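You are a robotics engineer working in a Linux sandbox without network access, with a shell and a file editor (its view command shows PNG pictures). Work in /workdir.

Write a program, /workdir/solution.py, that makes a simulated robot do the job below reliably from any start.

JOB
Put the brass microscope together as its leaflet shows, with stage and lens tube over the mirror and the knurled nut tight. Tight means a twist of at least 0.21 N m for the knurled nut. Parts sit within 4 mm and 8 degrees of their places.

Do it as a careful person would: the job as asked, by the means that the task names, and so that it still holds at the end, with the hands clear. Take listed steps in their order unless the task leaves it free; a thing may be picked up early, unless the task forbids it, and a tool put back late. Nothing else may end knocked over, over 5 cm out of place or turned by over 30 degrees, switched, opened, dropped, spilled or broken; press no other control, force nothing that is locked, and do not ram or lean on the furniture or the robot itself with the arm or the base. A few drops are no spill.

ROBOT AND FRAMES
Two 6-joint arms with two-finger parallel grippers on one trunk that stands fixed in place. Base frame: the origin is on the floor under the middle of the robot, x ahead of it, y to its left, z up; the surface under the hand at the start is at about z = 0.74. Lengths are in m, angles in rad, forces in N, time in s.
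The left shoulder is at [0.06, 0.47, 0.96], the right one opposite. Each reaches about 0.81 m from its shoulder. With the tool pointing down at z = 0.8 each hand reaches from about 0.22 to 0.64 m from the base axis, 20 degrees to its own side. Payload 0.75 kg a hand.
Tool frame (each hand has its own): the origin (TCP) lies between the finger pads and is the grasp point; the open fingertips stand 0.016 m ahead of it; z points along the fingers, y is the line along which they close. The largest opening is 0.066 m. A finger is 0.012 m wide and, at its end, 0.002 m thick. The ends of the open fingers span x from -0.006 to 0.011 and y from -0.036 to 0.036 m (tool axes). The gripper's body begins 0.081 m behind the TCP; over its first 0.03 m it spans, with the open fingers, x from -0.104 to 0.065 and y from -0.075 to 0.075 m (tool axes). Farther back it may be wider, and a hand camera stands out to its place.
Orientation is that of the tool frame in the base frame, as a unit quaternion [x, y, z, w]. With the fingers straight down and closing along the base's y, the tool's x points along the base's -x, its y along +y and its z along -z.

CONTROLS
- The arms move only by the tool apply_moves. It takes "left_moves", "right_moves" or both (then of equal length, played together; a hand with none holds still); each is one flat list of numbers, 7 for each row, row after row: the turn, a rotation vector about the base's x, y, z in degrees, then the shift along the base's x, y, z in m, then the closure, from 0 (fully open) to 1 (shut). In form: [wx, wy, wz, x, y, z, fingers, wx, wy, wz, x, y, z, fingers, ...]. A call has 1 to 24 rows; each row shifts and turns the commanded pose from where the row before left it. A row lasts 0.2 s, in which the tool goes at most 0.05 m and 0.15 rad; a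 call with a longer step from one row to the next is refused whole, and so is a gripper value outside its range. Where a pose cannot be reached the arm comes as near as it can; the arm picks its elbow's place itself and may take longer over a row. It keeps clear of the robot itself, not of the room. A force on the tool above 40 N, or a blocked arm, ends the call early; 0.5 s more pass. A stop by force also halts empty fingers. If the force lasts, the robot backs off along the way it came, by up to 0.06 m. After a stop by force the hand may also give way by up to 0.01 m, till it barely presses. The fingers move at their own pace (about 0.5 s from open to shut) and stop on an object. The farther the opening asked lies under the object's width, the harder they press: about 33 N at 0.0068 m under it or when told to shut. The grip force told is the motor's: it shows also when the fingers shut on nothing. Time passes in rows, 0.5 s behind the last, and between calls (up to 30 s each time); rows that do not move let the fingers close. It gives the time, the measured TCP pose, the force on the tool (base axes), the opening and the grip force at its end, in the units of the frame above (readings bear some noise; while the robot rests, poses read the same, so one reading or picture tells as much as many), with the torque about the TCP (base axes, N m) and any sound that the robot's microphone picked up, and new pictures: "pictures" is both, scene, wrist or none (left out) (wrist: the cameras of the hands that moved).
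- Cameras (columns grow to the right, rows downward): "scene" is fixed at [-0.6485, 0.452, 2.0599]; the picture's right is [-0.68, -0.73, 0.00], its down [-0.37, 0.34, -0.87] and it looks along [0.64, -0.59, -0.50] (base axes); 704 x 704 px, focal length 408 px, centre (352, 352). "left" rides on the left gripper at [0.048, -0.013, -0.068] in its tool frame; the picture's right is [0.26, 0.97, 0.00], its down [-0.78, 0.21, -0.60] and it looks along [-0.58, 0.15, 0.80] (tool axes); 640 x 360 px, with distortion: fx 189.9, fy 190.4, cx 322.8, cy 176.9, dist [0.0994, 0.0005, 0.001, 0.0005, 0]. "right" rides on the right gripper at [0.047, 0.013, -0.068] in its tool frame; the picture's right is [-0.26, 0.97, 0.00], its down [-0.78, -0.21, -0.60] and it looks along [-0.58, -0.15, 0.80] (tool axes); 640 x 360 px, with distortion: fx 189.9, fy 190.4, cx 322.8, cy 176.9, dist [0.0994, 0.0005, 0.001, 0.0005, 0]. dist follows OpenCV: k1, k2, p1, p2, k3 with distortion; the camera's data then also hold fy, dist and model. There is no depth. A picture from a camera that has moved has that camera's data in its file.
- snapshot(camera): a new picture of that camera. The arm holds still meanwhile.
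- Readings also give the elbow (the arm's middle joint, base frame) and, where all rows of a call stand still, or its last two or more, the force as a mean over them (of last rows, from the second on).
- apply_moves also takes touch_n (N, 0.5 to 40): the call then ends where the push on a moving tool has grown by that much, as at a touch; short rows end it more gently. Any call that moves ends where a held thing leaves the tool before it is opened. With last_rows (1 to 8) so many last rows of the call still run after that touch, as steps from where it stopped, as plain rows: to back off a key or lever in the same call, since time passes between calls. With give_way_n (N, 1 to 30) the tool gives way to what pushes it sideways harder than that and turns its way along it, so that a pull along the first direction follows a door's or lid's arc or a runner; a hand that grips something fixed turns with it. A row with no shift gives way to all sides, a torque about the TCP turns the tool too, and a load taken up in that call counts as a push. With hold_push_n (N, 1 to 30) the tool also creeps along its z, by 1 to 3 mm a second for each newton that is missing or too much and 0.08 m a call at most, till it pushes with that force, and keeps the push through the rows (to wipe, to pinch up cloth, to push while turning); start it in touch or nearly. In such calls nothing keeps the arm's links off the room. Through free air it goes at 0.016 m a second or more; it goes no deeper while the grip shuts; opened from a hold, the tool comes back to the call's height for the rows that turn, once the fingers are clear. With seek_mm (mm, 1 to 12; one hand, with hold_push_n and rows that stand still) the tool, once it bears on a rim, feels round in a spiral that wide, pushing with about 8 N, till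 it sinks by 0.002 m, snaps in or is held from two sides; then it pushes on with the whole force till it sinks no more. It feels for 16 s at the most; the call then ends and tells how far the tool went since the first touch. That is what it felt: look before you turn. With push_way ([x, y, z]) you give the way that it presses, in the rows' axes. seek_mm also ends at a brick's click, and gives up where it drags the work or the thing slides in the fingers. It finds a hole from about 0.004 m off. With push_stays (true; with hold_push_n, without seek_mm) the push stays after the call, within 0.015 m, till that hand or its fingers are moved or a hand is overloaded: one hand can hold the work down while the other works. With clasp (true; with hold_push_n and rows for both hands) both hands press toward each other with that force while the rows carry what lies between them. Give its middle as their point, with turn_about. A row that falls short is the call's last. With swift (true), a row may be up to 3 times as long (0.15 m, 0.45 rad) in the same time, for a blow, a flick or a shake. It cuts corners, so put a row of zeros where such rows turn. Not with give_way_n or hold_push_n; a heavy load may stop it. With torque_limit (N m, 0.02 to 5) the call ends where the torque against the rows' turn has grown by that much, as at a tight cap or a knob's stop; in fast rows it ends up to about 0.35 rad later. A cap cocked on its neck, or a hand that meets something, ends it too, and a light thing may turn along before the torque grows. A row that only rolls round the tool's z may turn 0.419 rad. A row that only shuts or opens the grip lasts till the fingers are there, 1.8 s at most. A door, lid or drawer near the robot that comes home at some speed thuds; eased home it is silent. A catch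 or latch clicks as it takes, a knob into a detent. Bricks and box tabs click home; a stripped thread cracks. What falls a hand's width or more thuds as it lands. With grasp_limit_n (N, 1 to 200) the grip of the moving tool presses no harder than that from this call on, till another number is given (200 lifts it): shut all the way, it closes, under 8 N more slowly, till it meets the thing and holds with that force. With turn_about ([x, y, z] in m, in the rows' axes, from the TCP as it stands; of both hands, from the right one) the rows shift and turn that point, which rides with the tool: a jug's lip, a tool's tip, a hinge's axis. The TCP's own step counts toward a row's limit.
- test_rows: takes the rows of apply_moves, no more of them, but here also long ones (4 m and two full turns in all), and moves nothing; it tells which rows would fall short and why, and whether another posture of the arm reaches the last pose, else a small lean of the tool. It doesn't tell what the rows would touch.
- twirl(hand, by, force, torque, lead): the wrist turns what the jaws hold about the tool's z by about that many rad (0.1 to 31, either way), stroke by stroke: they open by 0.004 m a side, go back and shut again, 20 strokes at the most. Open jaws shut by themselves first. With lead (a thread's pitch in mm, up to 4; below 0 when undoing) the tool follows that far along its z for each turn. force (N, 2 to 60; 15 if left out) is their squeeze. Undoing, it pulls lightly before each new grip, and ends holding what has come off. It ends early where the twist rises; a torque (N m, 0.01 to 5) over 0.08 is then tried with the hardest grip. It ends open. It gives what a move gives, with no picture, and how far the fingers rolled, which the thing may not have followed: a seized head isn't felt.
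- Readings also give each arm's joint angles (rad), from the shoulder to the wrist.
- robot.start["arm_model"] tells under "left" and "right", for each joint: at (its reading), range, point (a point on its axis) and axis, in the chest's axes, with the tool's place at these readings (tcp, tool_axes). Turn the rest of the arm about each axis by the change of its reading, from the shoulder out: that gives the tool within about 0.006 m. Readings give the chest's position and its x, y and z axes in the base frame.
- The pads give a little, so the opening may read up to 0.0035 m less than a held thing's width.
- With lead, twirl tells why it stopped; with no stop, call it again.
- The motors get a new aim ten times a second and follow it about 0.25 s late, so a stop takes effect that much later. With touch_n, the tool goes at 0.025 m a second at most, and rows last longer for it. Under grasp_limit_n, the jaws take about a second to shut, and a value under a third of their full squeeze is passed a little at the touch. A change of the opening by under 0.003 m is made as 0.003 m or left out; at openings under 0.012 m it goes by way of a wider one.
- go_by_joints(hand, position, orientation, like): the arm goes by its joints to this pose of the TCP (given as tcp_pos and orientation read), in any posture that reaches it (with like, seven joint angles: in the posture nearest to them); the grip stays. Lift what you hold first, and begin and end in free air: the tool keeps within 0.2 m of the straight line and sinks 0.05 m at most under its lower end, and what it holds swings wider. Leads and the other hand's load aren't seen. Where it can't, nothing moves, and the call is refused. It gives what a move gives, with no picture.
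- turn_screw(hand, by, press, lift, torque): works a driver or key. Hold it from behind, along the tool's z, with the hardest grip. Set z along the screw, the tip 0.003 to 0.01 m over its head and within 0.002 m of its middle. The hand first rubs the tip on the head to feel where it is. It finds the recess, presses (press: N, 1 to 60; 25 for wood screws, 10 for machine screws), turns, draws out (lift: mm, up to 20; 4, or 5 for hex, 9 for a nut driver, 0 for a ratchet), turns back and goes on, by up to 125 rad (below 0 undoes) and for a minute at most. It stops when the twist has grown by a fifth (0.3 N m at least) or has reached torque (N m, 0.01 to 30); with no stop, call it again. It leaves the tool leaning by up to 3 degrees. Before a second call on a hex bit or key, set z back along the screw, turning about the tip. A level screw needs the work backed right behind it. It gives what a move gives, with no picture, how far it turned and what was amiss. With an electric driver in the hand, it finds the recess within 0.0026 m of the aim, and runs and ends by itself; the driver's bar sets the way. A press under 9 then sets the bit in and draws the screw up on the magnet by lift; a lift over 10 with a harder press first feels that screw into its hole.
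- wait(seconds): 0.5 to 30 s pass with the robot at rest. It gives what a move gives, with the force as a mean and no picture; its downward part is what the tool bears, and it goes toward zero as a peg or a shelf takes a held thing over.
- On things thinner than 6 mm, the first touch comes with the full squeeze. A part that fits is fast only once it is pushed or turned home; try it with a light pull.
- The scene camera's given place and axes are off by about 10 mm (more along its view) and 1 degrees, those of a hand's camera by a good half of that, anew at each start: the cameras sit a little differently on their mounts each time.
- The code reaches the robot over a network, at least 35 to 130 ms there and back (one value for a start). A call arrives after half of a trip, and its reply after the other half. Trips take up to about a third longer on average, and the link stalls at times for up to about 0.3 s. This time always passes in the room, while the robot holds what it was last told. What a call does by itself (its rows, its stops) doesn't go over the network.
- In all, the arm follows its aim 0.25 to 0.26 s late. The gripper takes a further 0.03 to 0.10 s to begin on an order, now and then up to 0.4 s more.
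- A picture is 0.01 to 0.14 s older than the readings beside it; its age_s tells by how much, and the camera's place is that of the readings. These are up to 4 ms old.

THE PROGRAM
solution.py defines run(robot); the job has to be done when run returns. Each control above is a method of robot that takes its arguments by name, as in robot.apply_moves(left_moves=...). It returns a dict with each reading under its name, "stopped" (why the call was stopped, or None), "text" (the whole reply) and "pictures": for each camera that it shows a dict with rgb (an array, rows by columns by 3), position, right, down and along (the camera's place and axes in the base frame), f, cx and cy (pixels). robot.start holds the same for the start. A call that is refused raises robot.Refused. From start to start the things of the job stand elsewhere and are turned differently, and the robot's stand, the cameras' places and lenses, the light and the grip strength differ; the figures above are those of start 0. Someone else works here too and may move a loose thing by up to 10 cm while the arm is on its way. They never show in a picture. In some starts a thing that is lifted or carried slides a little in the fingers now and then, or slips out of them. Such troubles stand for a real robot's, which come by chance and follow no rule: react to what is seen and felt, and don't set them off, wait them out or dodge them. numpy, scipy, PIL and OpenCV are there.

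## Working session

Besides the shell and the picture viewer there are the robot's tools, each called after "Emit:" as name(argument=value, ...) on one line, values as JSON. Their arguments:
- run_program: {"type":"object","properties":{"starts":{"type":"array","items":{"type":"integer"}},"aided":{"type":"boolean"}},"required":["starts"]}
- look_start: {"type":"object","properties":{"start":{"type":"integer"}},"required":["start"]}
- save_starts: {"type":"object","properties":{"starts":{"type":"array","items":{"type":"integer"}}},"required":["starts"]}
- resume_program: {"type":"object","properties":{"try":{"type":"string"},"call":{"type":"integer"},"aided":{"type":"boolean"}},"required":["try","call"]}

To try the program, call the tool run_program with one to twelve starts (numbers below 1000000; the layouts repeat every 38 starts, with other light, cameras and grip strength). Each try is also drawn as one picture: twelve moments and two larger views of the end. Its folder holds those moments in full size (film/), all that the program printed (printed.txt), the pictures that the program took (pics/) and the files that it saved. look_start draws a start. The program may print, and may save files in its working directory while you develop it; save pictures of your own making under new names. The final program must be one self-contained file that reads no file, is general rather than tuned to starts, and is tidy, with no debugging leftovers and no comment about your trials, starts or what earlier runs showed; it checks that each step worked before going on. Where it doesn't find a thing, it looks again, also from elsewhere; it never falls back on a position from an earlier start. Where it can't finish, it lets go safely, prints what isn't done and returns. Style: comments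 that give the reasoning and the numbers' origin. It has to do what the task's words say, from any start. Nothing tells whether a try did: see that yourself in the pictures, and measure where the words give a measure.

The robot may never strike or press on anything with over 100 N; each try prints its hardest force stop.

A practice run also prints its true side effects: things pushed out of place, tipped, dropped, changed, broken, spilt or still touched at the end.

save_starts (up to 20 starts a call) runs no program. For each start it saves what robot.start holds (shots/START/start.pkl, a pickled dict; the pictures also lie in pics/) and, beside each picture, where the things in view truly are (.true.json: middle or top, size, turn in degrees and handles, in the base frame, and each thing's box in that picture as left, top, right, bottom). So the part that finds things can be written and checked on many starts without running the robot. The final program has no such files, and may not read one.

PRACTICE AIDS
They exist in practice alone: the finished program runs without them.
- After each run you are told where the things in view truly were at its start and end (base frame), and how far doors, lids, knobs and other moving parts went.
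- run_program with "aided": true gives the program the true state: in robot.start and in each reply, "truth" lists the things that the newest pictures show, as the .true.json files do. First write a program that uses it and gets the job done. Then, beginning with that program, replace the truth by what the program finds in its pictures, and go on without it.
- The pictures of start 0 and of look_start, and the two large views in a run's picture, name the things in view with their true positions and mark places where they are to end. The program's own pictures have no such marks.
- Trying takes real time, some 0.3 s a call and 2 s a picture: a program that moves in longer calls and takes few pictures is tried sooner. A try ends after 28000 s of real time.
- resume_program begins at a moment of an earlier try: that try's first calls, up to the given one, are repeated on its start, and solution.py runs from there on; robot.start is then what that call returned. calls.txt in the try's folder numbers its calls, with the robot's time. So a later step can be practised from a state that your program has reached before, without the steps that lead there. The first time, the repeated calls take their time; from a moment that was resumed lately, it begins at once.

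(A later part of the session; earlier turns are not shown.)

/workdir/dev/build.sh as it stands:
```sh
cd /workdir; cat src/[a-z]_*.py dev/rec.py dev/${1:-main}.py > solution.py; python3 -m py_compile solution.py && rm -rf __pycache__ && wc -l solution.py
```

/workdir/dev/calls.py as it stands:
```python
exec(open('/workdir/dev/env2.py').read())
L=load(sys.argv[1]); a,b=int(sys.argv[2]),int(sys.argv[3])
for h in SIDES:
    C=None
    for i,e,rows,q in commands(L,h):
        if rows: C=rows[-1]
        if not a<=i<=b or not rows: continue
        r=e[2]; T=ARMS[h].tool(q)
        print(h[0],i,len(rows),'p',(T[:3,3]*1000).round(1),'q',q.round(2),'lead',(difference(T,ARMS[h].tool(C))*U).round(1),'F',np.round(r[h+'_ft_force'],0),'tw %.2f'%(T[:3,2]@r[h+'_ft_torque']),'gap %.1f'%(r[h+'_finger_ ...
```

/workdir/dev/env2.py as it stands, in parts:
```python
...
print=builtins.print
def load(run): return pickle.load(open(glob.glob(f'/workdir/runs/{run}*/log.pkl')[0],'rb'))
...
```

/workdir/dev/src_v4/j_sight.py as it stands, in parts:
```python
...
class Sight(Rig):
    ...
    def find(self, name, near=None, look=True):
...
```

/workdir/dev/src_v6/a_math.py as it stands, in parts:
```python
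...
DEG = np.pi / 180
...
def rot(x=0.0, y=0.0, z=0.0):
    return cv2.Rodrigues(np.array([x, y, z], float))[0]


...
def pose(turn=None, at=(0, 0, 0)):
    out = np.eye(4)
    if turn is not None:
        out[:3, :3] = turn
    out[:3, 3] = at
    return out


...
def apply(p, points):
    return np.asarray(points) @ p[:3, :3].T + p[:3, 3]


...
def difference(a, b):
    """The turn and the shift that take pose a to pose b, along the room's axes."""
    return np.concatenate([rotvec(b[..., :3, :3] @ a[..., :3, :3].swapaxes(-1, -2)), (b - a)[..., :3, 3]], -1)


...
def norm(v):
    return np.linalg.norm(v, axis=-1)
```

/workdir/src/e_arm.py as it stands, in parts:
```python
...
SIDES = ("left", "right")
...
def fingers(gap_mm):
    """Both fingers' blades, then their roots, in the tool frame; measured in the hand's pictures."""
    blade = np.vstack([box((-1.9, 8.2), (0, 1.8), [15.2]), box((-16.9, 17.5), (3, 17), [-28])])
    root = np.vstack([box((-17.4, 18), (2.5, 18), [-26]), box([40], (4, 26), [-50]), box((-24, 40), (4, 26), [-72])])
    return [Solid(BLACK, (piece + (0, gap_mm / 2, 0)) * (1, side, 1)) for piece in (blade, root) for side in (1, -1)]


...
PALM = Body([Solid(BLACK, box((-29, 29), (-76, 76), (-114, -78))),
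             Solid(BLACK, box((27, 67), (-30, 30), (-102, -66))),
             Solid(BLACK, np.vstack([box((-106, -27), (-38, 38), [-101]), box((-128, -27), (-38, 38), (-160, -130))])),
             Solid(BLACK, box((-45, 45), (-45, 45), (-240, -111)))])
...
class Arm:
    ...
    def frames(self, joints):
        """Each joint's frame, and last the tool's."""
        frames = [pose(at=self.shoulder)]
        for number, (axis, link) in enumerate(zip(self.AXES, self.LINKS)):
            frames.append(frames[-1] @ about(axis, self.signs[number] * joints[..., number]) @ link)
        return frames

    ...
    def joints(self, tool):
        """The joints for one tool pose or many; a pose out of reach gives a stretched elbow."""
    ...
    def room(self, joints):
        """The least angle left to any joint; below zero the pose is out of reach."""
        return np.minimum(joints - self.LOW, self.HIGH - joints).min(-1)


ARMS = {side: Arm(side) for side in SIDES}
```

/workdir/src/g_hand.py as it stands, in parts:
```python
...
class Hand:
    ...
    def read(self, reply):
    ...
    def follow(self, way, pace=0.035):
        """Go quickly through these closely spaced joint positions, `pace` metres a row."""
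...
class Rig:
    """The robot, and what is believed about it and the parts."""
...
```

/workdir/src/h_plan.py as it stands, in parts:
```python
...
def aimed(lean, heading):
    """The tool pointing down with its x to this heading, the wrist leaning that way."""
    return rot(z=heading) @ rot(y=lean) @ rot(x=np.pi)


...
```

View /tmp/o.png

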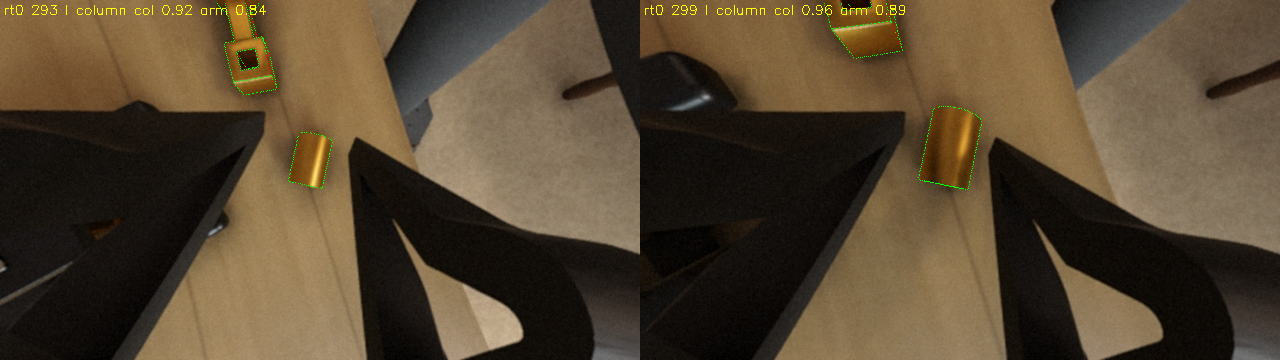

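```bash
cd /workdir && export OMP_NUM_THREADS=1 OPENBLAS_NUM_THREADS=1; sed -n '/^MOVE 302/,$p' runs/026_start8/dbg.txt | cut -c1-330 | grep -v cand | head -14; python3 dev/calls.py 026_start8 302 330 | cut -c1-170 | awk 'NR<5||NR%3==0'; python3 dev/calls.py 026_start8 402 406 | cut -c1-170; tail -5 runs/026_start3/dbg.txt | cut -c1-200; cat dev/plansim.py
```

```text
MOVE 302 left column seat lean 45 [  0.02  -0.11  75.74 216.74 349.57  82.38]
   STOP 308 apply_moves None ["row 1 (row 1: the arm would meet the robot's body; short by 0.005 m and 0.0 rad)"]
   STOP 309 apply_moves None ["row 1 (row 1: the arm would meet the robot's body; short by 0.004 m and 0.0 rad)"]
   STOP 310 apply_moves None ["row 1 (row 1: the arm would meet the robot's body; short by 0.004 m and 0.0 rad)"]
   STOP 311 apply_moves None ["row 1 (row 1: the arm would meet the robot's body; short by 0.004 m and 0.0 rad)"]
   STOP 312 apply_moves None ["row 1 (row 1: the arm would meet the robot's body; short by 0.004 m and 0.0 rad)"]
   STOP 313 apply_moves None ["row 1 (row 1: the arm would meet the robot's body; short by 0.004 m and 0.0 rad)"]
   STOP 314 apply_moves None ["row 1 (row 1: the arm would meet the robot's body; short by 0.004 m and 0.0 rad)"]
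   STOP 315 apply_moves None ["row 1 (row 1: the arm would meet the robot's body; short by 0.004 m and 0.0 rad)"]
   STOP 316 apply_moves None ["row 1 (row 1: the arm would meet the robot's body; short by 0.004 m and 0.0 rad)"]
   STOP 318 apply_moves None ["row 1 (row 1: the arm would meet the robot's body; short by 0.004 m and 0.0 rad)"]
   STOP 319 apply_moves None ["row 1 (row 1: the arm would meet the robot's body; short by 0.005 m and 0.0 rad)"]
   STOP 320 apply_moves None ["row 1 (row 1: the arm would meet the robot's body; short by 0.004 m and 0.0 rad)"]
   STOP 321 apply_moves None ["row 1 (row 1: the arm would meet the robot's body; short by 0.005 m and 0.0 rad)"]
l 302 24 p [ 324.4 -151.   877.3] q [1.16 0.86 0.95 0.05 0.71 0.25] lead [-0.2 -1.3 -0.1 -1.1 -5.7  4.8] F [-4.  9. -0.] tw -0.05 gap 40.3   
l 303 10 p [ 262.9 -205.   809.1] q [ 1.26  1.02  0.94  0.13  0.41 -0.24] lead [ 0.3 -1.4  0.6 -2.3 -3.4 -1.3] F [-0. -1.  3.] tw -0.02 gap 40.3   
l 304 1 p [ 262.8 -204.9  808.9] q [ 1.26  1.02  0.94  0.13  0.41 -0.24] lead [ 0.3 -1.4  0.6 -2.2 -3.5 -1.1] F [ 0. -1.  2.] tw -0.04 gap 40.3 P  
l 305 2 p [ 264.8 -204.   798.4] q [ 1.26  1.04  0.94  0.11  0.39 -0.23] lead [ 0.2 -1.2  0.5 -4.7 -5.   1.3] F [-0.  3.  2.] tw 0.05 gap 40.3   
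l 307 2 p [ 261.5 -204.3  786.3] q [ 1.27  1.06  0.93  0.08  0.38 -0.2 ] lead [-0.8 -1.4  0.7 -4.2 -9.1  2.3] F [-2. 10.  2.] tw 0.05 gap 40.3   
l 310 2 p [ 261.3 -204.7  786.5] q [ 1.27  1.07  0.92  0.08  0.39 -0.2 ] lead [ -1.7  -2.6   1.2  -5.4 -15.3 -21.1] F [-2.  9.  3.] tw 0.02 gap 40.3   
l 313 2 p [ 260.8 -205.2  786.7] q [ 1.27  1.07  0.92  0.07  0.38 -0.19] lead [ -2.6  -3.7   1.6  -5.4 -20.4 -42.5] F [-2.  8.  2.] tw 0.04 gap 40.3   
l 316 2 p [ 260.6 -205.5  786.8] q [ 1.27  1.07  0.92  0.08  0.39 -0.2 ] lead [ -3.4  -4.8   2.3  -4.9 -24.8 -64. ] F [-0.  7.  2.] tw 0.06 gap 40.3   
l 319 3 p [ 260.5 -205.7  786.8] q [ 1.27  1.07  0.92  0.08  0.39 -0.2 ] lead [ -3.6  -5.2   2.6  -4.8 -26.4 -86.8] F [-1.  6.  2.] tw 0.04 gap 40.3   
l 322 4 p [ 260.3 -205.9  786.7] q [ 1.27  1.07  0.92  0.08  0.39 -0.2 ] lead [  -4.3   -6.2    3.2   -5.6  -26.3 -140.9] F [-1.  6.  1.] tw 0.03 gap 40.3   
l 325 4 p [ 260.1 -206.   786.7] q [ 1.27  1.07  0.92  0.08  0.39 -0.19] lead [  -5.    -7.1    3.8   -9.5  -11.  -185.3] F [-1.  5.  1.] tw 0.03 gap 40.3   
l 328 4 p [ 260.  -206.1  786.6] q [ 1.28  1.07  0.92  0.07  0.39 -0.19] lead [  -5.6   -8.1    4.3  -13.4    6.7 -224.9] F [-1.  4.  1.] tw 0.04 gap 40.3   
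l 404 24 p [381.1 148.9 986.2] q [ 0.93  0.11  1.78 -0.43  0.91 -1.46] lead [ -10.2    1.1   -7.6   -0.   -45.2 -219.7] F [-3.  4. -1.] tw -0.09 gap 40.3   
l 405 18 p [294.5 -30.9 830. ] q [ 1.27  0.58  1.72 -1.07  0.43 -1.55] lead [  -1.3    9.4   -7.3   -4.9  -41.6 -277.7] F [1. 1. 2.] tw 0.04 gap 40.3   
r 402 1 p [324.2 -46.5 813.2] q [0.75 0.76 1.42 0.79 1.19 0.9 ] lead [ 1.2 -0.2  0.7  1.9  3.5 11.7] F [ 5.  4. -3.] tw -0.08 gap 40.3 P  
r 403 21 p [ 276.3 -439.1 1029.6] q [ 0.09 -0.49  2.14  0.06  1.46  0.14] lead [-1.   0.2  0.2 -1.3 -2.6 -3.5] F [4. 2. 3.] tw 0.07 gap 40.3   
      323 7 [ 0.73 -0.63  4.58] [-0.29  1.06 34.86] [-0.18 -0.01  0.36  1.8  -2.68 -2.88]
      324 0 [-0.05 -0.03  1.19] [0. 0. 0.] [-0.35 -0.07 -0.5   1.69 -2.55 -6.78]
      325 0 [-0.43  0.04  1.13] [0. 0. 0.] [ -0.59  -0.06  -0.59   1.32  -2.42 -10.08]
  rests [ 0.41  1.34 -1.26 -0.14 -0.07  1.44] [arm [0.423, 0.135, 0.867] -90 t3]
GIVEUP no hand can bring the nut to its place ['nut', 'tube', 'eyepiece'] False
exec(open('/workdir/dev/env2.py').read())
def truth_of(s):
    T={}
    for c in ('scene','left','right'):
        for t in json.load(open(f'/workdir/shots/{s}/pics/000_{c}.true.json'))['things']: T[t['name']]=t
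    return T
class Fake:
    def __init__(s,start): s.start=start
def world(s):
    T=truth_of(s); P={n:true_pose(n,T[TN[n]]) for n in PARTS if TN[n] in T}
    if np.dot(P['block'][:3,0],P['mirror'][:3,3]-P['block'][:3,3])<0: P['block']=P['block']@about(2,np.pi)
    F=P['foot']@shift(0.043)
    g=CORNER+CELL*np.stack(np.meshgrid(*[np.arange(n) for n in CELLS],indexing='ij'),-1)
    loc=apply(inv(F),np.dstack([g,np.full(g.shape[:2],TABLE)]))
    table=(loc[...,0]<0.235)&(loc[...,0]>-0.19)&(loc[...,1]>-0.285)&(loc[...,1]<0.37)
    cl=[apply(F,(-0.2-0.36*z,y,z)) for y in np.arange(-0.21,0.22,0.01) for z in np.arange(0,0.27,0.01)]
    cl+=[apply(F,(x,0.385,z)) for x in np.arange(-0.17,-0.04,0.01) for z in np.arange(0,0.15,0.01)]
    return P,np.array(cl),table

def simulate(s,seed=0):
    t0=time.time(); rig=Rig(Fake(shot(0))); out=[]; foot_ok=False
    if s>=1000: P,table,cl=pickle.load(open(sorted(glob.glob(f'/tmp/scene_*_start{s-1000}.pkl'))[-1],'rb'))
    else: P,cl,table=world(s)
    rng=np.random.default_rng(seed*100+s)
    for n in ORDER:
        if n not in P or (seed and n!='mirror' and rng.random()<0.3):
            base=P.get(n,pose(None,(0.35,P['foot'][1,3]-0.2,TABLE)))
            for k in range(100):
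                T=shift(*rng.uniform(-0.07,0.07,2))@base@about(2,rng.uniform(-1,1)); pts=apply(T,PARTS[n].points)
                if table[cells_of(pts)].all() and distance_map(np.vstack([cl]+[apply(P[o],PARTS[o].points) for o in P if o!=n]))[cells_of(pts)].min()>0.015: P[n]=T; break
    try:
      for k in range(25):
        S=Scene(rig.hands,dict(P),cl,table)
        m=None
        if not foot_ok:
            m=S.plan_foot()
            if m is None: foot_ok=True
        if m is None:
            n=next((n for n in ORDER if not S.seated(n)),None)
            if n is None: break
            m=S.plan(n)
            if m is None: out.append('NOPLAN '+n); P[n]=S.seat_of(n); continue
        want=m; m=S.with_foresight(m)
        if m is None: out.append(f'BLOCKED {want.name} by {want.blockers}'); break
        d=difference(P[m.name],m.end.place); P[m.name]=m.end.place; final=m.name!='foot' and Scene(rig.hands,P,cl,table).seated(m.name); T=m.end.place@m.grip.tool
        out.append(f"{m.hand.side[0].upper()}:{m.name[:3]}{'' if final or m.name=='foot' else '>'+m.onto}{'' if m.grip.firm else '~'}/{lean_of(T)/DEG:.0f}{'^' if T[2,0]>0.01 else ''}"+(f'({d[3]*100:.0f},{d[4]*100:.0f},{d[2]/DEG:.0f},ax{abs(T[0,1]):.1f})' if m.name=='foot' else ''))
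      else: out.append('LOOP')
    except Trouble as e: out.append('TROUBLE '+str(e))
    print(s,f'{time.time()-t0:.0f}s',' '.join(out),flush=True)
if __name__=='__main__':
    for a in sys.argv[1:]: simulate(*map(int,a.split('.')))
```

```bash
cd /workdir && cat > dev/e14.py <<'E'

def run(robot):
    rig=Rig(robot); rng=np.random.default_rng(1); out=[]
    for h in rig.hands.values():
        tool = pose(aimed(0, np.pi), h.arm.shoulder * (1, 0.95, 1) + (0.22, 0, 0.06))
        h.follow(np.linspace(h.joints,h.arm.joints(tool),40))
    n=0
    while n<260:
        h=rig.hands[SIDES[n%2]]; s=1 if h.side=='left' else -1
        T=pose(rot(*rng.uniform(-0.8,0.8,2))@aimed(0,rng.uniform(-3,3)),(rng.uniform(0.2,0.42),s*rng.uniform(-0.25,0.3),rng.uniform(0.75,1.0)))
        q=h.arm.joints(T)
        if h.arm.room(q)<0 or q[0]<0.95: continue
        n+=1
        way=h.arm.tool(np.linspace(h.joints,q,13)); way[0]=h.command
        rows=np.c_[difference(way[:-1],way[1:])/np.repeat([DEG,1],3),np.zeros(12)]
        try: r=robot.test_rows(**{h.side+'_moves':rows.ravel().tolist()}); txt=r['text']
        except robot.Refused as e: txt='REF '+str(e)
        out.append((h.side,q,txt))
    pickle.dump(out,open('body.pkl','wb'))
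E
sh dev/build.sh e14
```

```text
2350 solution.py
```

Emit:
run_program(starts=[8], aided=true)

```text
start 8: the program ran to its end; ended at 19 s after 262 calls; force stops 0; side effects: none; picture: runs/027_start8/film.png
truly, at the start (base frame, m): swivel mirror middle [0.406, -0.019, 0.784], turned -76.0 degrees; microscope stage middle [0.305, 0.162, 0.749], turned 135.0 degrees; brass column middle [0.267, -0.207, 0.757], turned -62.0 degrees; microscope arm middle [0.59, 0.257, 0.752], turned 62.0 degrees; lens tube middle [0.591, -0.116, 0.795], turned 8.0 degrees; black eyepiece middle [0.619, -0.025, 0.756], turned -117.0 degrees; knurled nut middle [0.39, -0.13, 0.747], turned -95.0 degrees; microscope foot middle [0.463, 0.085, 0.814], turned -90.0 degrees; optics block middle [0.462, -0.019, 0.757], turned -91.0 degrees; red plug middle [0.424, -0.297, 0.747], turned 0.0 degrees; green plug middle [0.269, -0.307, 0.747], turned 0.0 degrees; yellow plug middle [0.319, -0.352, 0.747], turned 0.0 degrees; blue plug middle [0.374, -0.357, 0.747], turned 0.0 degrees; microscope leaflet middle [0.776, 0.067, 0.873], turned -95.0 degrees
truly, at the end (base frame, m): swivel mirror middle [0.406, -0.019, 0.784], turned -76.0 degrees; microscope stage middle [0.305, 0.162, 0.749], turned 135.0 degrees; brass column middle [0.267, -0.207, 0.757], turned -62.0 degrees; microscope arm middle [0.59, 0.257, 0.752], turned 62.0 degrees; lens tube middle [0.591, -0.116, 0.795], turned 8.0 degrees; black eyepiece middle [0.619, -0.025, 0.756], turned -117.0 degrees; knurled nut middle [0.39, -0.13, 0.747], turned -95.0 degrees; yellow plug middle [0.319, -0.352, 0.747], turned 0.0 degrees; blue plug middle [0.374, -0.357, 0.747], turned 0.0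 degrees; green plug middle [0.269, -0.307, 0.747], turned 0.0 degrees; red plug middle [0.424, -0.297, 0.747], turned 0.0 degrees; telegraph set middle [0.572, -0.565, 0.813], turned -90.0 degrees
```

```bash
cd /workdir && export OMP_NUM_THREADS=1 OPENBLAS_NUM_THREADS=1; python3 - <<'E'
exec(open('/workdir/dev/env2.py').read())
O=pickle.load(open('runs/027_start8/body.pkl','rb'))
print(collections.Counter(t[:60] for s,q,t in O).most_common(6))
bad=[(s,q,t) for s,q,t in O if 'short' in t and 'no row' not in t.lower() or 'REF' in t]
print(len(bad))
for s,q,t in sorted(O,key=lambda o:o[1][0]):
    b='body' in t
    if b or q[0]>1.22:
        F=ARMS[s].frames(q); print(s[0],'BAD' if b else 'ok ',q[:3],'wrist',F[4][:3,3]*(1,1 if s=='left' else -1,1)*1000//1, t[t.find('row'):][:24] if b else '')
E
```

```text
[('every row is in reach', 231), ('left hand would fall short: row 12 (row 12: the arm would me', 14), ('right hand would fall short: row 12 (row 12: the arm would m', 11), ('right hand would fall short: row 11, 12 (row 11: the arm wou', 2), ('right hand would fall short: row 10, 11, 12 (row 10: the arm', 1), ('left hand would fall short: row 11, 12 (row 11: the arm woul', 1)]
29
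r BAD [0.95 0.59 2.05] wrist [268. 176. 913.] row 12 (row 12: the arm 
l BAD [0.96 0.5  2.19] wrist [246. 201. 924.] row 12 (row 12: the arm 
r BAD [1.01 0.51 1.96] wrist [264. 144. 956.] row 12 (row 12: the arm 
l BAD [1.07 0.77 1.37] wrist [300.  26. 973.] row 12 (row 12: the arm 
r BAD [1.08 0.67 1.7 ] wrist [268.  80. 944.] row 12 (row 12: the arm 
r BAD [1.14 0.59 2.14] wrist [201. 163. 901.] row 12 (row 12: the arm 
r BAD [1.18 0.29 2.35] wrist [168. 205. 966.] row 11, 12 (row 11: the 
l BAD [1.2  0.26 2.32] wrist [166. 195. 980.] row 12 (row 12: the arm 
l BAD [1.22 0.51 2.01] wrist [190. 118. 951.] row 12 (row 12: the arm 
l ok  [1.22 0.84 1.08] wrist [ 245.  -43. 1009.] 
l ok  [1.22 0.48 1.61] wrist [ 213.   45. 1050.] 
r ok  [1.23 0.9  0.63] wrist [ 252.  -69. 1113.] 
r ok  [1.23 0.64 1.11] wrist [ 236.  -23. 1109.] 
r ok  [ 1.23 -0.11  2.42] wrist [ 142.  236. 1062.] 
l ok  [1.23 0.7  1.28] wrist [ 230.  -16. 1033.] 
l ok  [1.24 0.67 1.38] wrist [ 223.   -2. 1017.] 
l ok  [1.24 0.88 1.31] wrist [226. -17. 929.] 
l ok  [1.24 0.75 1.25] wrist [ 228.  -24. 1011.] 
l ok  [1.25 0.02 1.96] wrist [ 168.  145. 1140.] 
r ok  [1.25 0.67 1.59] wrist [207.  28. 967.] 
l ok  [1.25 0.81 1.35] wrist [220. -13. 958.] 
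r ok  [1.25 0.01 2.05] wrist [ 163.  158. 1117.] 
r ok  [1.25 0.74 0.96] wrist [ 229.  -47. 1102.] 
r ok  [1.25 0.63 1.45] wrist [ 212.    6. 1021.] 
l ok  [1.25 0.45 2.23] wrist [159. 166. 935.] 
r ok  [1.26 0.94 0.76] wrist [ 238.  -78. 1046.] 
l ok  [1.26 0.59 1.23] wrist [ 216.  -13. 1102.] 
r ok  [1.26 0.09 2.35] wrist [ 146.  203. 1024.] 
l ok  [1.26 0.11 1.82] wrist [ 174.  115. 1147.] 
l ok  [1.26 0.55 1.17] wrist [ 215.  -11. 1141.] 
r ok  [1.26 0.54 1.64] wrist [ 198.   40. 1013.] 
r ok  [1.26 0.67 1.45] wrist [209.   4. 999.] 
l BAD [1.26 0.82 1.38] wrist [214. -10. 946.] row 12 (row 12: the arm 
r ok  [1.26 0.58 2.05] wrist [169. 125. 918.] 
l BAD [1.26 0.33 2.41] wrist [141. 211. 948.] row 12 (row 12: the arm 
l ok  [1.27 0.8  0.86] wrist [ 225.  -62. 1097.] 
l BAD [1.27 0.4  2.41] wrist [139. 212. 930.] row 12 (row 12: the arm 
r BAD [1.27 0.52 1.88] wrist [177.  84. 968.] row 12 (row 12: the arm 
l ok  [1.28 0.41 1.79] wrist [ 180.   70. 1032.] 
l ok  [1.28 0.94 1.  ] wrist [220. -64. 979.] 
l ok  [1.28 1.13 0.67] wrist [229. -95. 966.] 
r ok  [1.28 0.97 0.99] wrist [220. -66. 968.] 
l ok  [1.28 0.47 1.74] wrist [ 182.   57. 1020.] 
r ok  [1.29 1.13 0.87] wrist [219. -77. 910.] 
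l ok  [1.29 0.39 1.75] wrist [ 178.   64. 1055.] 
l ok  [1.29 0.5  1.55] wrist [ 188.   25. 1055.] 
l ok  [1.29 1.17 0.96] wrist [213. -63. 865.] 
r ok  [1.29 0.32 1.5 ] wrist [ 182.   44. 1149.] 
l ok  [1.29 0.69 1.28] wrist [ 201.  -24. 1037.] 
l ok  [1.3  0.54 1.27] wrist [ 195.   -9. 1113.] 
l ok  [1.3  0.66 1.25] wrist [ 196.  -27. 1061.] 
r BAD [1.3  0.6  1.79] wrist [171.  61. 955.] row 12 (row 12: the arm 
r ok  [1.31 0.88 1.06] wrist [200. -62. 995.] 
l ok  [1.31 0.47 1.31] wrist [ 182.    2. 1139.] 
r ok  [1.32 0.35 1.76] wrist [ 165.   66. 1066.] 
r ok  [1.32 0.72 1.03] wrist [ 195.  -51. 1094.] 
r ok  [ 1.32 -0.31  2.5 ] wrist [ 112.  266. 1090.] 
l ok  [1.32 0.37 1.34] wrist [ 173.   22. 1174.] 
l ok  [1.33 0.71 1.39] wrist [181. -15. 994.] 
r ok  [1.33 0.14 2.11] wrist [ 141.  145. 1058.] 
l ok  [1.33 0.17 2.05] wrist [ 143.  132. 1064.] 
r BAD [1.33 0.54 2.05] wrist [146. 116. 932.] row 12 (row 12: the arm 
l ok  [ 1.33 -0.07  2.02] wrist [ 135.  161. 1151.] 
l ok  [1.33 0.38 1.44] wrist [ 168.   24. 1142.] 
r ok  [1.33 0.82 0.63] wrist [ 190.  -73. 1159.] 
r ok  [1.34 0.64 1.26] wrist [ 179.  -28. 1067.] 
l ok  [ 1.34 -0.07  2.34] wrist [ 121.  208. 1070.] 
r ok  [1.34 1.08 0.74] wrist [193. -99. 976.] 
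l ok  [ 1.34 -0.31  2.24] wrist [ 116.  228. 1158.] 
l BAD [1.34 1.   1.  ] wrist [186. -74. 946.] row 12 (row 12: the arm 
l BAD [1.34 0.53 2.31] wrist [125. 185. 902.] row 12 (row 12: the arm 
r ok  [1.35 0.85 0.72] wrist [ 184.  -82. 1111.] 
r ok  [1.35 1.04 0.92] wrist [184. -84. 947.] 
l ok  [1.35 0.46 1.42] wrist [ 162.    8. 1113.] 
r ok  [ 1.36 -0.24  2.42] wrist [ 109.  242. 1094.] 
r ok  [1.36 0.42 1.43] wrist [ 158.   14. 1127.] 
l ok  [1.36 0.24 1.84] wrist [ 141.   87. 1090.] 
r ok  [ 1.37 -0.14  2.48] wrist [ 106.  241. 1056.] 
r BAD [1.38 0.62 2.05] wrist [129. 116. 902.] row 12 (row 12: the arm 
r ok  [1.38 0.44 1.61] wrist [ 144.   30. 1065.] 
l ok  [1.38 0.75 0.74] wrist [ 162.  -68. 1165.] 
l ok  [1.38 0.93 0.75] wrist [ 166.  -95. 1059.] 
l ok  [1.39 1.1  0.75] wrist [ 166. -104.  960.] 
r ok  [1.4  0.73 1.01] wrist [ 153.  -63. 1092.] 
l ok  [1.4  0.18 2.28] wrist [ 112.  172. 1012.] 
r ok  [1.4  0.25 2.26] wrist [111. 165. 994.] 
r BAD [1.4  0.69 2.24] wrist [109. 174. 858.] row 10, 11, 12 (row 10: 
r ok  [1.4  0.16 1.99] wrist [ 119.  116. 1081.] 
r BAD [1.41 0.86 1.32] wrist [141. -37. 940.] row 12 (row 12: the arm 
l ok  [1.42 0.47 2.08] wrist [113. 116. 952.] 
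l BAD [1.42 0.96 0.96] wrist [143. -87. 982.] row 12 (row 12: the arm 
r BAD [1.43 0.64 1.83] wrist [118.  59. 930.] row 11, 12 (row 11: the 
r BAD [1.44 0.6  1.79] wrist [113.  49. 956.] row 12 (row 12: the arm 
l ok  [1.45 1.02 0.77] wrist [ 131. -106. 1001.] 
r ok  [1.45 0.25 1.88] wrist [ 107.   85. 1075.] 
r ok  [1.46 0.82 0.9 ] wrist [ 122.  -84. 1077.] 
r ok  [1.46 0.72 1.31] wrist [ 114.  -39. 1013.] 
r BAD [1.47 1.04 0.98] wrist [115. -87. 930.] row 12 (row 12: the arm 
r ok  [1.47 0.23 2.11] wrist [  93.  129. 1031.] 
l BAD [1.51 1.   1.03] wrist [ 96. -83. 938.] row 12 (row 12: the arm 
l BAD [1.51 0.61 1.56] wrist [  89.    2. 1000.] row 12 (row 12: the arm 
l BAD [1.51 0.74 1.54] wrist [ 88.  -3. 946.] row 12 (row 12: the arm 
l ok  [1.53 0.71 0.93] wrist [  83.  -70. 1129.] 
l BAD [1.54 1.13 0.68] wrist [  80. -119.  965.] row 12 (row 12: the arm 
l BAD [1.54 1.07 1.05] wrist [ 78. -78. 895.] row 11, 12 (row 11: the 
```

```bash
cd /workdir && export OMP_NUM_THREADS=1 OPENBLAS_NUM_THREADS=1; python3 - <<'E'
exec(open('/workdir/dev/env2.py').read())
O=pickle.load(open('runs/027_start8/body.pkl','rb'))
O+=[('left',np.array([1.27,1.07,0.92,0.08,0.39,-0.2]),'body run'),('left',np.array([1.27,0.58,1.72,-1.07,0.43,-1.55]),'body run')]
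R=[]
for s,q,t in O:
    F=ARMS[s].frames(q); pts=apply(F[-1],PALM.corners)
    fore=np.linspace(F[2][:3,3],F[4][:3,3],20)
    R.append(('body' in t,s[0],q,norm(pts[:,:2]).min(),norm(fore[:,:2]).min(),pts[:,0].min(),F[-1][:3,3],F[4][:3,3]))
for r in sorted(R,key=lambda r:-r[0]*10+r[4]):
    if r[0]: print(r[1],r[2],'palm %.0f fore %.0f minx %.0f'%(r[3]*1e3,r[4]*1e3,r[5]*1e3),(r[6]*1000).round())
ok=[r for r in R if not r[0]]
print('ok: q4',np.sort([r[2][4] for r in ok])[[0,1,2,3,4,5,-5,-4,-3,-2,-1]])
print('ok: palm',np.sort([r[3] for r in ok])[:12]*1000,'fore',np.sort([r[4] for r in ok])[:12]*1000)
for r in sorted(ok,key=lambda r:r[2][4])[:25]: print(r[1],r[2],'palm %.0f fore %.0f'%(r[3]*1e3,r[4]*1e3))
E
```

```text
l [ 1.54  1.07  1.05 -0.71  1.61 -1.12] palm 32 fore 76 minx 4 [206.  12. 770.]
l [ 1.54  1.13  0.68 -0.98  0.86 -0.51] palm 87 fore 76 minx 4 [ 209. -221.  853.]
l [ 1.51  0.74  1.54 -0.97  0.93 -1.4 ] palm 18 fore 89 minx 17 [222. -27. 800.]
l [ 1.51  0.61  1.56 -0.79  0.91 -2.49] palm 46 fore 90 minx 24 [204. -29. 840.]
l [ 1.51  1.    1.03 -0.72  1.89 -0.15] palm 69 fore 91 minx 30 [213.  45. 839.]
r [ 1.47  1.04  0.98 -0.77  1.27  0.16] palm 70 fore 107 minx 55 [248.  69. 781.]
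r [ 1.44  0.6   1.79 -1.48  0.58 -2.4 ] palm 53 fore 124 minx 40 [236.  44. 829.]
l [ 1.42  0.96  0.96 -0.47  1.26  1.3 ] palm 103 fore 129 minx 77 [229. -73. 803.]
r [ 1.43  0.64  1.83 -0.96  0.77 -1.1 ] palm 48 fore 133 minx 35 [236. -48. 769.]
r [ 1.41  0.86  1.32 -0.77  1.49 -2.21] palm 82 fore 135 minx 67 [268. -53. 814.]
l [ 1.34  1.    1.   -0.36  0.88 -1.35] palm 110 fore 165 minx 73 [ 251. -116.  763.]
r [ 1.38  0.62  2.05 -0.87  1.27  2.57] palm 118 fore 175 minx 55 [ 257. -225.  794.]
r [ 1.3   0.6   1.79 -0.77  0.8  -0.29] palm 107 fore 183 minx 98 [274. -68. 784.]
r [ 1.33  0.54  2.05 -2.37  0.47 -2.85] palm 130 fore 187 minx 75 [244.  14. 816.]
l [ 1.27  0.58  1.72 -1.07  0.43 -1.55] palm 119 fore 197 minx 106 [292. -31. 827.]
l [ 1.27  1.07  0.92  0.08  0.39 -0.2 ] palm 174 fore 197 minx 166 [ 263. -204.  785.]
r [ 1.27  0.52  1.88 -0.26  0.79  2.87] palm 128 fore 197 minx 113 [ 210. -102.  772.]
l [ 1.26  0.82  1.38 -0.23  0.99 -0.8 ] palm 146 fore 201 minx 118 [249.   7. 751.]
r [ 1.4   0.69  2.24 -0.87  1.13  0.77] palm 137 fore 206 minx 38 [ 230. -291.  751.]
l [ 1.34  0.53  2.31 -2.42  0.63 -1.83] palm 152 fore 224 minx 52 [232.  74. 774.]
l [ 1.22  0.51  2.01 -0.41  0.43  1.28] palm 157 fore 224 minx 126 [237.  88. 760.]
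l [ 1.27  0.4   2.41 -1.34  0.8   1.53] palm 181 fore 254 minx 66 [277. 239. 787.]
l [ 1.26  0.33  2.41 -1.81  0.31 -2.23] palm 184 fore 255 minx 68 [225. 145. 779.]
l [ 1.2   0.26  2.32 -0.45  0.92 -0.06] palm 170 fore 257 minx 111 [210. 273. 802.]
r [ 1.14  0.59  2.14 -0.8   1.12 -0.83] palm 200 fore 259 minx 108 [ 286. -289.  771.]
r [ 1.18  0.29  2.35 -0.44  0.6   2.67] palm 207 fore 266 minx 102 [ 209. -233.  773.]
r [1.08 0.67 1.7  0.51 0.76 1.73] palm 174 fore 274 minx 159 [216. -35. 757.]
l [ 1.07  0.77  1.37  0.48  1.23 -1.35] palm 178 fore 277 minx 173 [209.  15. 796.]
r [ 1.01  0.51  1.96  0.95  0.64 -0.97] palm 179 fore 301 minx 151 [206. -55. 787.]
l [0.96 0.5  2.19 1.87 0.5  1.84] palm 194 fore 318 minx 109 [229.  65. 779.]
r [ 0.95  0.59  2.05 -0.05  1.21  0.23] palm 251 fore 321 minx 155 [ 201. -288.  762.]
ok: q4 [0.31 0.32 0.34 0.34 0.35 0.37 2.04 2.04 2.05 2.05 2.05]
ok: palm [22.6  49.49 59.89 70.3  77.93 80.52 81.37 83.5  85.32 85.55 86.48 86.94] fore [ 80.86 109.74 112.2  117.48 136.89 140.79 145.02 146.18 147.25 147.63 158.24 159.24]
r [ 1.38  0.44  1.61 -0.82  0.31  0.39] palm 81 fore 148
r [1.12 0.59 1.64 0.05 0.32 1.5 ] palm 210 fore 259
r [ 1.02  0.8   1.49  1.02  0.34 -1.28] palm 240 fore 297
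l [ 1.04 -0.15  2.38 -1.58  0.34 -0.11] palm 185 fore 315
l [ 1.29  1.17  0.96 -1.31  0.35  2.14] palm 158 fore 188
r [ 0.99  0.35  2.16  0.34  0.37 -1.69] palm 169 fore 310
r [ 1.04 -0.19  2.36 -0.43  0.38  0.63] palm 234 fore 315
l [ 1.04  0.14  2.26 -0.31  0.38 -0.07] palm 218 fore 298
r [ 0.98  0.74  1.63  1.22  0.38 -0.57] palm 245 fore 313
r [ 1.26  0.54  1.64 -0.22  0.4  -2.84] palm 142 fore 202
r [0.99 0.52 1.62 0.73 0.42 1.68] palm 240 fore 309
l [ 1.22  0.84  1.08 -0.88  0.43  0.64] palm 184 fore 216
l [ 1.08  0.44  1.54  0.27  0.48 -2.83] palm 171 fore 274
r [ 0.98  0.62  2.01 -2.45  0.49  1.56] palm 225 fore 310
l [ 1.2   1.08  0.84 -1.02  0.49  0.44] palm 216 fore 225
r [0.97 0.78 1.46 0.52 0.49 2.26] palm 264 fore 315
r [ 1.46  0.72  1.31 -0.94  0.5   2.55] palm 49 fore 110
r [ 1.04  0.3   1.94  0.52  0.5  -0.56] palm 190 fore 289
r [ 1.04  0.61  1.92  1.43  0.5  -1.08] palm 170 fore 291
r [ 1.22  0.24  2.1  -1.54  0.51  2.17] palm 168 fore 232
l [ 1.11  0.44  2.   -1.28  0.51  0.31] palm 186 fore 264
l [ 1.15  0.62  1.66 -0.78  0.52  2.18] palm 195 fore 247
l [ 1.25  0.81  1.35  0.48  0.53 -2.65] palm 86 fore 205
r [ 1.18  0.73  1.61 -0.71  0.54 -0.23] palm 167 fore 236
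l [ 1.24  0.88  1.31 -1.17  0.54 -1.17] palm 161 fore 209
```

```bash
cd /workdir && export OMP_NUM_THREADS=1 OPENBLAS_NUM_THREADS=1; python3 - <<'E'
exec(open('/workdir/dev/env2.py').read())
O=pickle.load(open('runs/027_start8/body.pkl','rb'))
O+=[('left',np.array([1.27,1.07,0.92,0.08,0.39,-0.2]),'body run'),('left',np.array([1.27,0.58,1.72,-1.07,0.43,-1.55]),'body run')]
bad=np.array(['body' in t for s,q,t in O])
T=np.array([ARMS[s].tool(q) for s,q,t in O])
for i in np.argsort(T[:,0,3]):
    if T[i,2,3]<0.865 and T[i,0,3]<0.3: print('BAD' if bad[i] else 'ok ',(T[i,:3,3]*1000).round(),'z',T[i,:3,2],'x',T[i,:3,0], O[i][2][O[i][2].find('short by'):][:18] if bad[i] else '')
E
```

```text
BAD [ 201. -288.  762.] z [-0.34 -0.56 -0.76] x [-0.61 -0.49  0.63] short by 0.028 m a
BAD [204. -29. 840.] z [ 0.57 -0.16 -0.8 ] x [ 0.14 -0.95  0.29] short by 0.016 m a
ok  [ 204. -102.  846.] z [-0.53 -0.48 -0.69] x [ 0.82 -0.51 -0.28] 
ok  [ 205. -116.  788.] z [-0.08 -0.52 -0.85] x [ 0.93 -0.35  0.13] 
BAD [206. -55. 787.] z [-0.3   0.45 -0.84] x [-0.41 -0.86 -0.31] short by 0.024 m a
BAD [206.  12. 770.] z [ 0.64  0.45 -0.63] x [0.67 0.08 0.74] short by 0.038 m a
ok  [207. 172. 865.] z [-0.58  0.35 -0.73] x [ 0.75 -0.12 -0.65] 
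ok  [208.  13. 861.] z [-0.41  0.33 -0.85] x [-0.38 -0.91 -0.17] 
BAD [ 209. -233.  773.] z [ 0.2  -0.14 -0.97] x [-0.42  0.88 -0.21] short by 0.015 m a
BAD [209.  15. 796.] z [-0.46 -0.06 -0.89] x [ 0.52  0.79 -0.32] short by 0.004 m a
BAD [ 209. -221.  853.] z [ 0.65 -0.52 -0.56] x [0.72 0.65 0.24] short by 0.007 m a
BAD [ 210. -102.  772.] z [ 0.16 -0.09 -0.98] x [-0.16  0.98 -0.11] short by 0.047 m a
BAD [210. 273. 802.] z [ 0.22  0.39 -0.89] x [-0.02  0.92  0.39] short by 0.026 m a
ok  [211. -45. 826.] z [ 0.05 -0.53 -0.85] x [-0.98 -0.2   0.07] 
BAD [213.  45. 839.] z [ 0.59  0.64 -0.5 ] x [-0.14  0.68  0.72] short by 0.023 m a
BAD [216. -35. 757.] z [-0.26  0.22 -0.94] x [-0.48  0.81  0.33] short by 0.021 m a
ok  [221.  43. 864.] z [-0.57  0.54 -0.62] x [-0.48  0.4   0.78] 
BAD [222. -27. 800.] z [ 0.67 -0.12 -0.73] x [ 0.66 -0.35  0.66] short by 0.049 m a
BAD [225. 145. 779.] z [ 0.41 -0.33 -0.85] x [-0.52 -0.85  0.08] short by 0.065 m a
ok  [225.  -6. 773.] z [-0.18  0.63 -0.76] x [-0.7  -0.62 -0.35] 
BAD [229.  65. 779.] z [-0.09 -0.68 -0.73] x [ 0.89 -0.39  0.25] short by 0.027 m a
BAD [229. -73. 803.] z [ 0.43  0.07 -0.9 ] x [-0.87  0.29 -0.4 ] short by 0.004 m a
BAD [ 230. -291.  751.] z [ 0.6  -0.59 -0.54] x [-0.35 -0.8   0.48] short by 0.021 m a
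BAD [232.  74. 774.] z [ 0.53 -0.56 -0.64] x [-0.72 -0.69  0.  ] short by 0.081 m a
ok  [233. 182. 788.] z [-0.16  0.52 -0.84] x [ 0.22 -0.81 -0.54] 
ok  [235. -98. 855.] z [ 0.17 -0.37 -0.91] x [0.97 0.22 0.09] 
ok  [236. -36. 834.] z [ 0.21 -0.67 -0.71] x [ 0.62  0.66 -0.43] 
BAD [236. -48. 769.] z [ 0.58  0.06 -0.81] x [0.8  0.11 0.59] short by 0.015 m a
ok  [236.   4. 841.] z [ 0.61 -0.56 -0.56] x [-0.63  0.08 -0.77] 
ok  [236. 154. 751.] z [-0.24  0.44 -0.87] x [ 0.97  0.16 -0.19] 
BAD [236.  44. 829.] z [ 0.61  0.46 -0.64] x [-0.45  0.87  0.2 ] short by 0.032 m a
ok  [237. -35. 797.] z [ 0.08 -0.51 -0.86] x [ 0.71 -0.58  0.41] 
BAD [237.  88. 760.] z [ 0.24 -0.16 -0.96] x [-0.92  0.27 -0.27] short by 0.02 m an
ok  [ 240. -223.  781.] z [-0.2  -0.66 -0.72] x [ 0.07  0.72 -0.69] 
ok  [242. 225. 825.] z [-0.09  0.65 -0.75] x [-0.31  0.7   0.64] 
ok  [ 242. -120.  855.] z [-0.11 -0.3  -0.95] x [-0.31  0.92 -0.26] 
ok  [243.  20. 830.] z [-0.    0.11 -0.99] x [-0.99 -0.16 -0.01] 
BAD [244.  14. 816.] z [ 0.49  0.65 -0.58] x [-0.8   0.07 -0.59] short by 0.004 m a
ok  [ 247. -106.  831.] z [ 0.09 -0.41 -0.91] x [ 0.98 -0.12  0.15] 
ok  [248. -85. 788.] z [-0.15 -0.36 -0.92] x [-0.09  0.93 -0.35] 
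BAD [248.  69. 781.] z [ 0.66 -0.09 -0.74] x [-0.   -0.99  0.12] short by 0.055 m a
ok  [248.  57. 846.] z [ 0.25  0.49 -0.84] x [0.35 0.76 0.54] 
ok  [249. 145. 860.] z [-0.05  0.14 -0.99] x [-0.93 -0.37 -0.  ] 
BAD [249.   7. 751.] z [ 0.18  0.08 -0.98] x [0.57 0.8  0.17] short by 0.015 m a
BAD [ 251. -116.  763.] z [ 0.33 -0.21 -0.92] x [0.92 0.29 0.26] short by 0.006 m a
ok  [254.  90. 804.] z [-0.17  0.63 -0.76] x [ 0.09 -0.76 -0.64] 
ok  [255.  -2. 754.] z [-0.35 -0.35 -0.87] x [ 0.76  0.43 -0.48] 
ok  [ 255. -129.  789.] z [ 0.05  0.3  -0.95] x [ 0.72 -0.67 -0.17] 
ok  [256.  78. 834.] z [ 0.37  0.46 -0.8 ] x [-0.67 -0.46 -0.58] 
BAD [ 257. -225.  794.] z [ 0.64 -0.54 -0.55] x [-0.5   0.24 -0.83] short by 0.01 m an
ok  [ 261. -159.  834.] z [-0.5  -0.61 -0.61] x [ 0.72 -0.69  0.1 ] 
ok  [263. -66. 860.] z [-0.29 -0.51 -0.81] x [-0.06 -0.84  0.55] 
BAD [ 263. -204.  785.] z [ 0.18 -0.67 -0.72] x [-0.09  0.72 -0.69] n
ok  [263. 181. 813.] z [-0.34  0.53 -0.77] x [0.82 0.57 0.02] 
BAD [268. -53. 814.] z [ 0.63 -0.44 -0.63] x [0.67 0.73 0.15] short by 0.016 m a
ok  [269. -33. 781.] z [ 0.19  0.31 -0.93] x [-0.82 -0.47 -0.33] 
ok  [270.  74. 854.] z [ 0.45  0.02 -0.89] x [0.32 0.93 0.18] 
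ok  [270. 156. 842.] z [ 0.28 -0.26 -0.92] x [-0.14  0.94 -0.31] 
ok  [271. -49. 776.] z [-0.1   0.28 -0.96] x [ 0.94 -0.29 -0.18] 
ok  [272.  40. 830.] z [ 0.56 -0.63 -0.53] x [-0.01 -0.65  0.76] 
BAD [274. -68. 784.] z [ 0.51 -0.03 -0.86] x [ 0.47 -0.83  0.31] short by 0.012 m a
ok  [275.  49. 799.] z [-0.2   0.55 -0.81] x [-0.22  0.78  0.58] 
BAD [277. 239. 787.] z [ 0.69  0.13 -0.71] x [-0.47  0.83 -0.3 ] short by 0.023 m a
ok  [278. 122. 774.] z [-0.01  0.19 -0.98] x [ 0.96 -0.27 -0.06] 
ok  [ 279. -214.  799.] z [ 0.05 -0.23 -0.97] x [ 0.15 -0.96  0.24] 
ok  [279. -16. 765.] z [-0.56 -0.05 -0.83] x [ 0.37 -0.91 -0.19] 
ok  [279.  48. 842.] z [ 0.03  0.35 -0.94] x [-0.16  0.93  0.34] 
ok  [280. 234. 790.] z [ 0.26  0.23 -0.94] x [0.79 0.51 0.35] 
ok  [285. -59. 826.] z [ 0.05 -0.12 -0.99] x [ 0.71 -0.69  0.12] 
BAD [ 286. -289.  771.] z [ 0.42 -0.63 -0.65] x [ 0.68 -0.25  0.69] short by 0.027 m a
ok  [291. 247. 789.] z [ 0.44  0.44 -0.78] x [-0.07  0.88  0.46] 
ok  [ 292. -241.  811.] z [ 0.61 -0.58 -0.54] x [-0.5   0.25 -0.83] 
BAD [292. -31. 827.] z [ 0.51 -0.41 -0.75] x [ 0.64 -0.4   0.65] n
ok  [293. 116. 864.] z [ 0.55  0.29 -0.78] x [ 0.67 -0.71  0.21] 
ok  [295. -30. 770.] z [ 0.    0.2  -0.98] x [-0.19 -0.96 -0.2 ] 
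ok  [ 296. -110.  831.] z [ 0.18 -0.27 -0.95] x [-0.92 -0.38 -0.06] 
```

```bash
cd /workdir && export OMP_NUM_THREADS=1 OPENBLAS_NUM_THREADS=1; python3 - <<'E'
exec(open('/workdir/dev/env2.py').read())
O=pickle.load(open('runs/027_start8/body.pkl','rb'))
O+=[('left',np.array([1.27,1.07,0.92,0.08,0.39,-0.2]),'body run'),('left',np.array([1.27,0.58,1.72,-1.07,0.43,-1.55]),'body run')]
bad=np.array(['body' in t for s,q,t in O])
T=np.array([ARMS[s].tool(q) for s,q,t in O])
skin=np.vstack([s.hull.skin(0.015) for s in PALM.solids+fingers(66)]) if hasattr(PALM,'solids') else None
if skin is None: print(dir(PALM))
P=np.array([apply(t,skin) for t in T])
res=[]
for X in np.arange(0.12,0.26,0.005):
  for Z in np.arange(0.76,0.92,0.005):
    for Y in (0.2,0.25,0.3,0.35,0.5):
      hit=((P[...,0]<X)&(P[...,2]<Z)&(np.abs(P[...,1])<Y)).any(1)
      res.append(((hit&~bad).sum()+2*(~hit&bad).sum(),(hit&~bad).sum(),(~hit&bad).sum(),X,Z,Y))
for r in sorted(res)[:10]: print(np.array(r).round(3).tolist())
X,Z,Y=sorted(res)[0][3:]
d=np.maximum(P[...,0]-X,P[...,2]-Z).min(1)
print('bad',np.sort(d[bad])*1000); print('ok',np.sort(d[~bad])[:20]*1000)
E
```

```text
['__class__', '__delattr__', '__dict__', '__dir__', '__doc__', '__eq__', '__firstlineno__', '__format__', '__ge__', '__getattribute__', '__getstate__', '__gt__', '__hash__', '__init__', '__init_subclass__', '__le__', '__lt__', '__module__', '__ne__', '__new__', '__reduce__', '__reduce_ex__', '__repr__', '__setattr__', '__sizeof__', '__static_attributes__', '__str__', '__subclasshook__', '__weakref__', 'corners', 'distance', 'firsts', 'middle', 'planes', 'radius']Traceback (most recent call last):
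  File "<stdin>", line 8, in <module>
  File "/workdir/src/a_math.py", line 44, in apply
    return np.asarray(points) @ p[:3, :3].T + p[:3, 3]
           ~~~~~~~~~~~~~~~~~~~^~~~~~~~~~~~~
ValueError: matmul: Input operand 0 does not have enough dimensions (has 0, gufunc core with signature (n?,k),(k,m?)->(n?,m?) requires 1)
```

```bash
cd /workdir && python3 -c "
import cv2
im=cv2.imread('start0/pics/000_scene.png'); cv2.imwrite('/tmp/o.png',cv2.resize(im[380:700,0:520],None,fx=2,fy=2,interpolation=cv2.INTER_CUBIC))"
```

```text
(no output)
```

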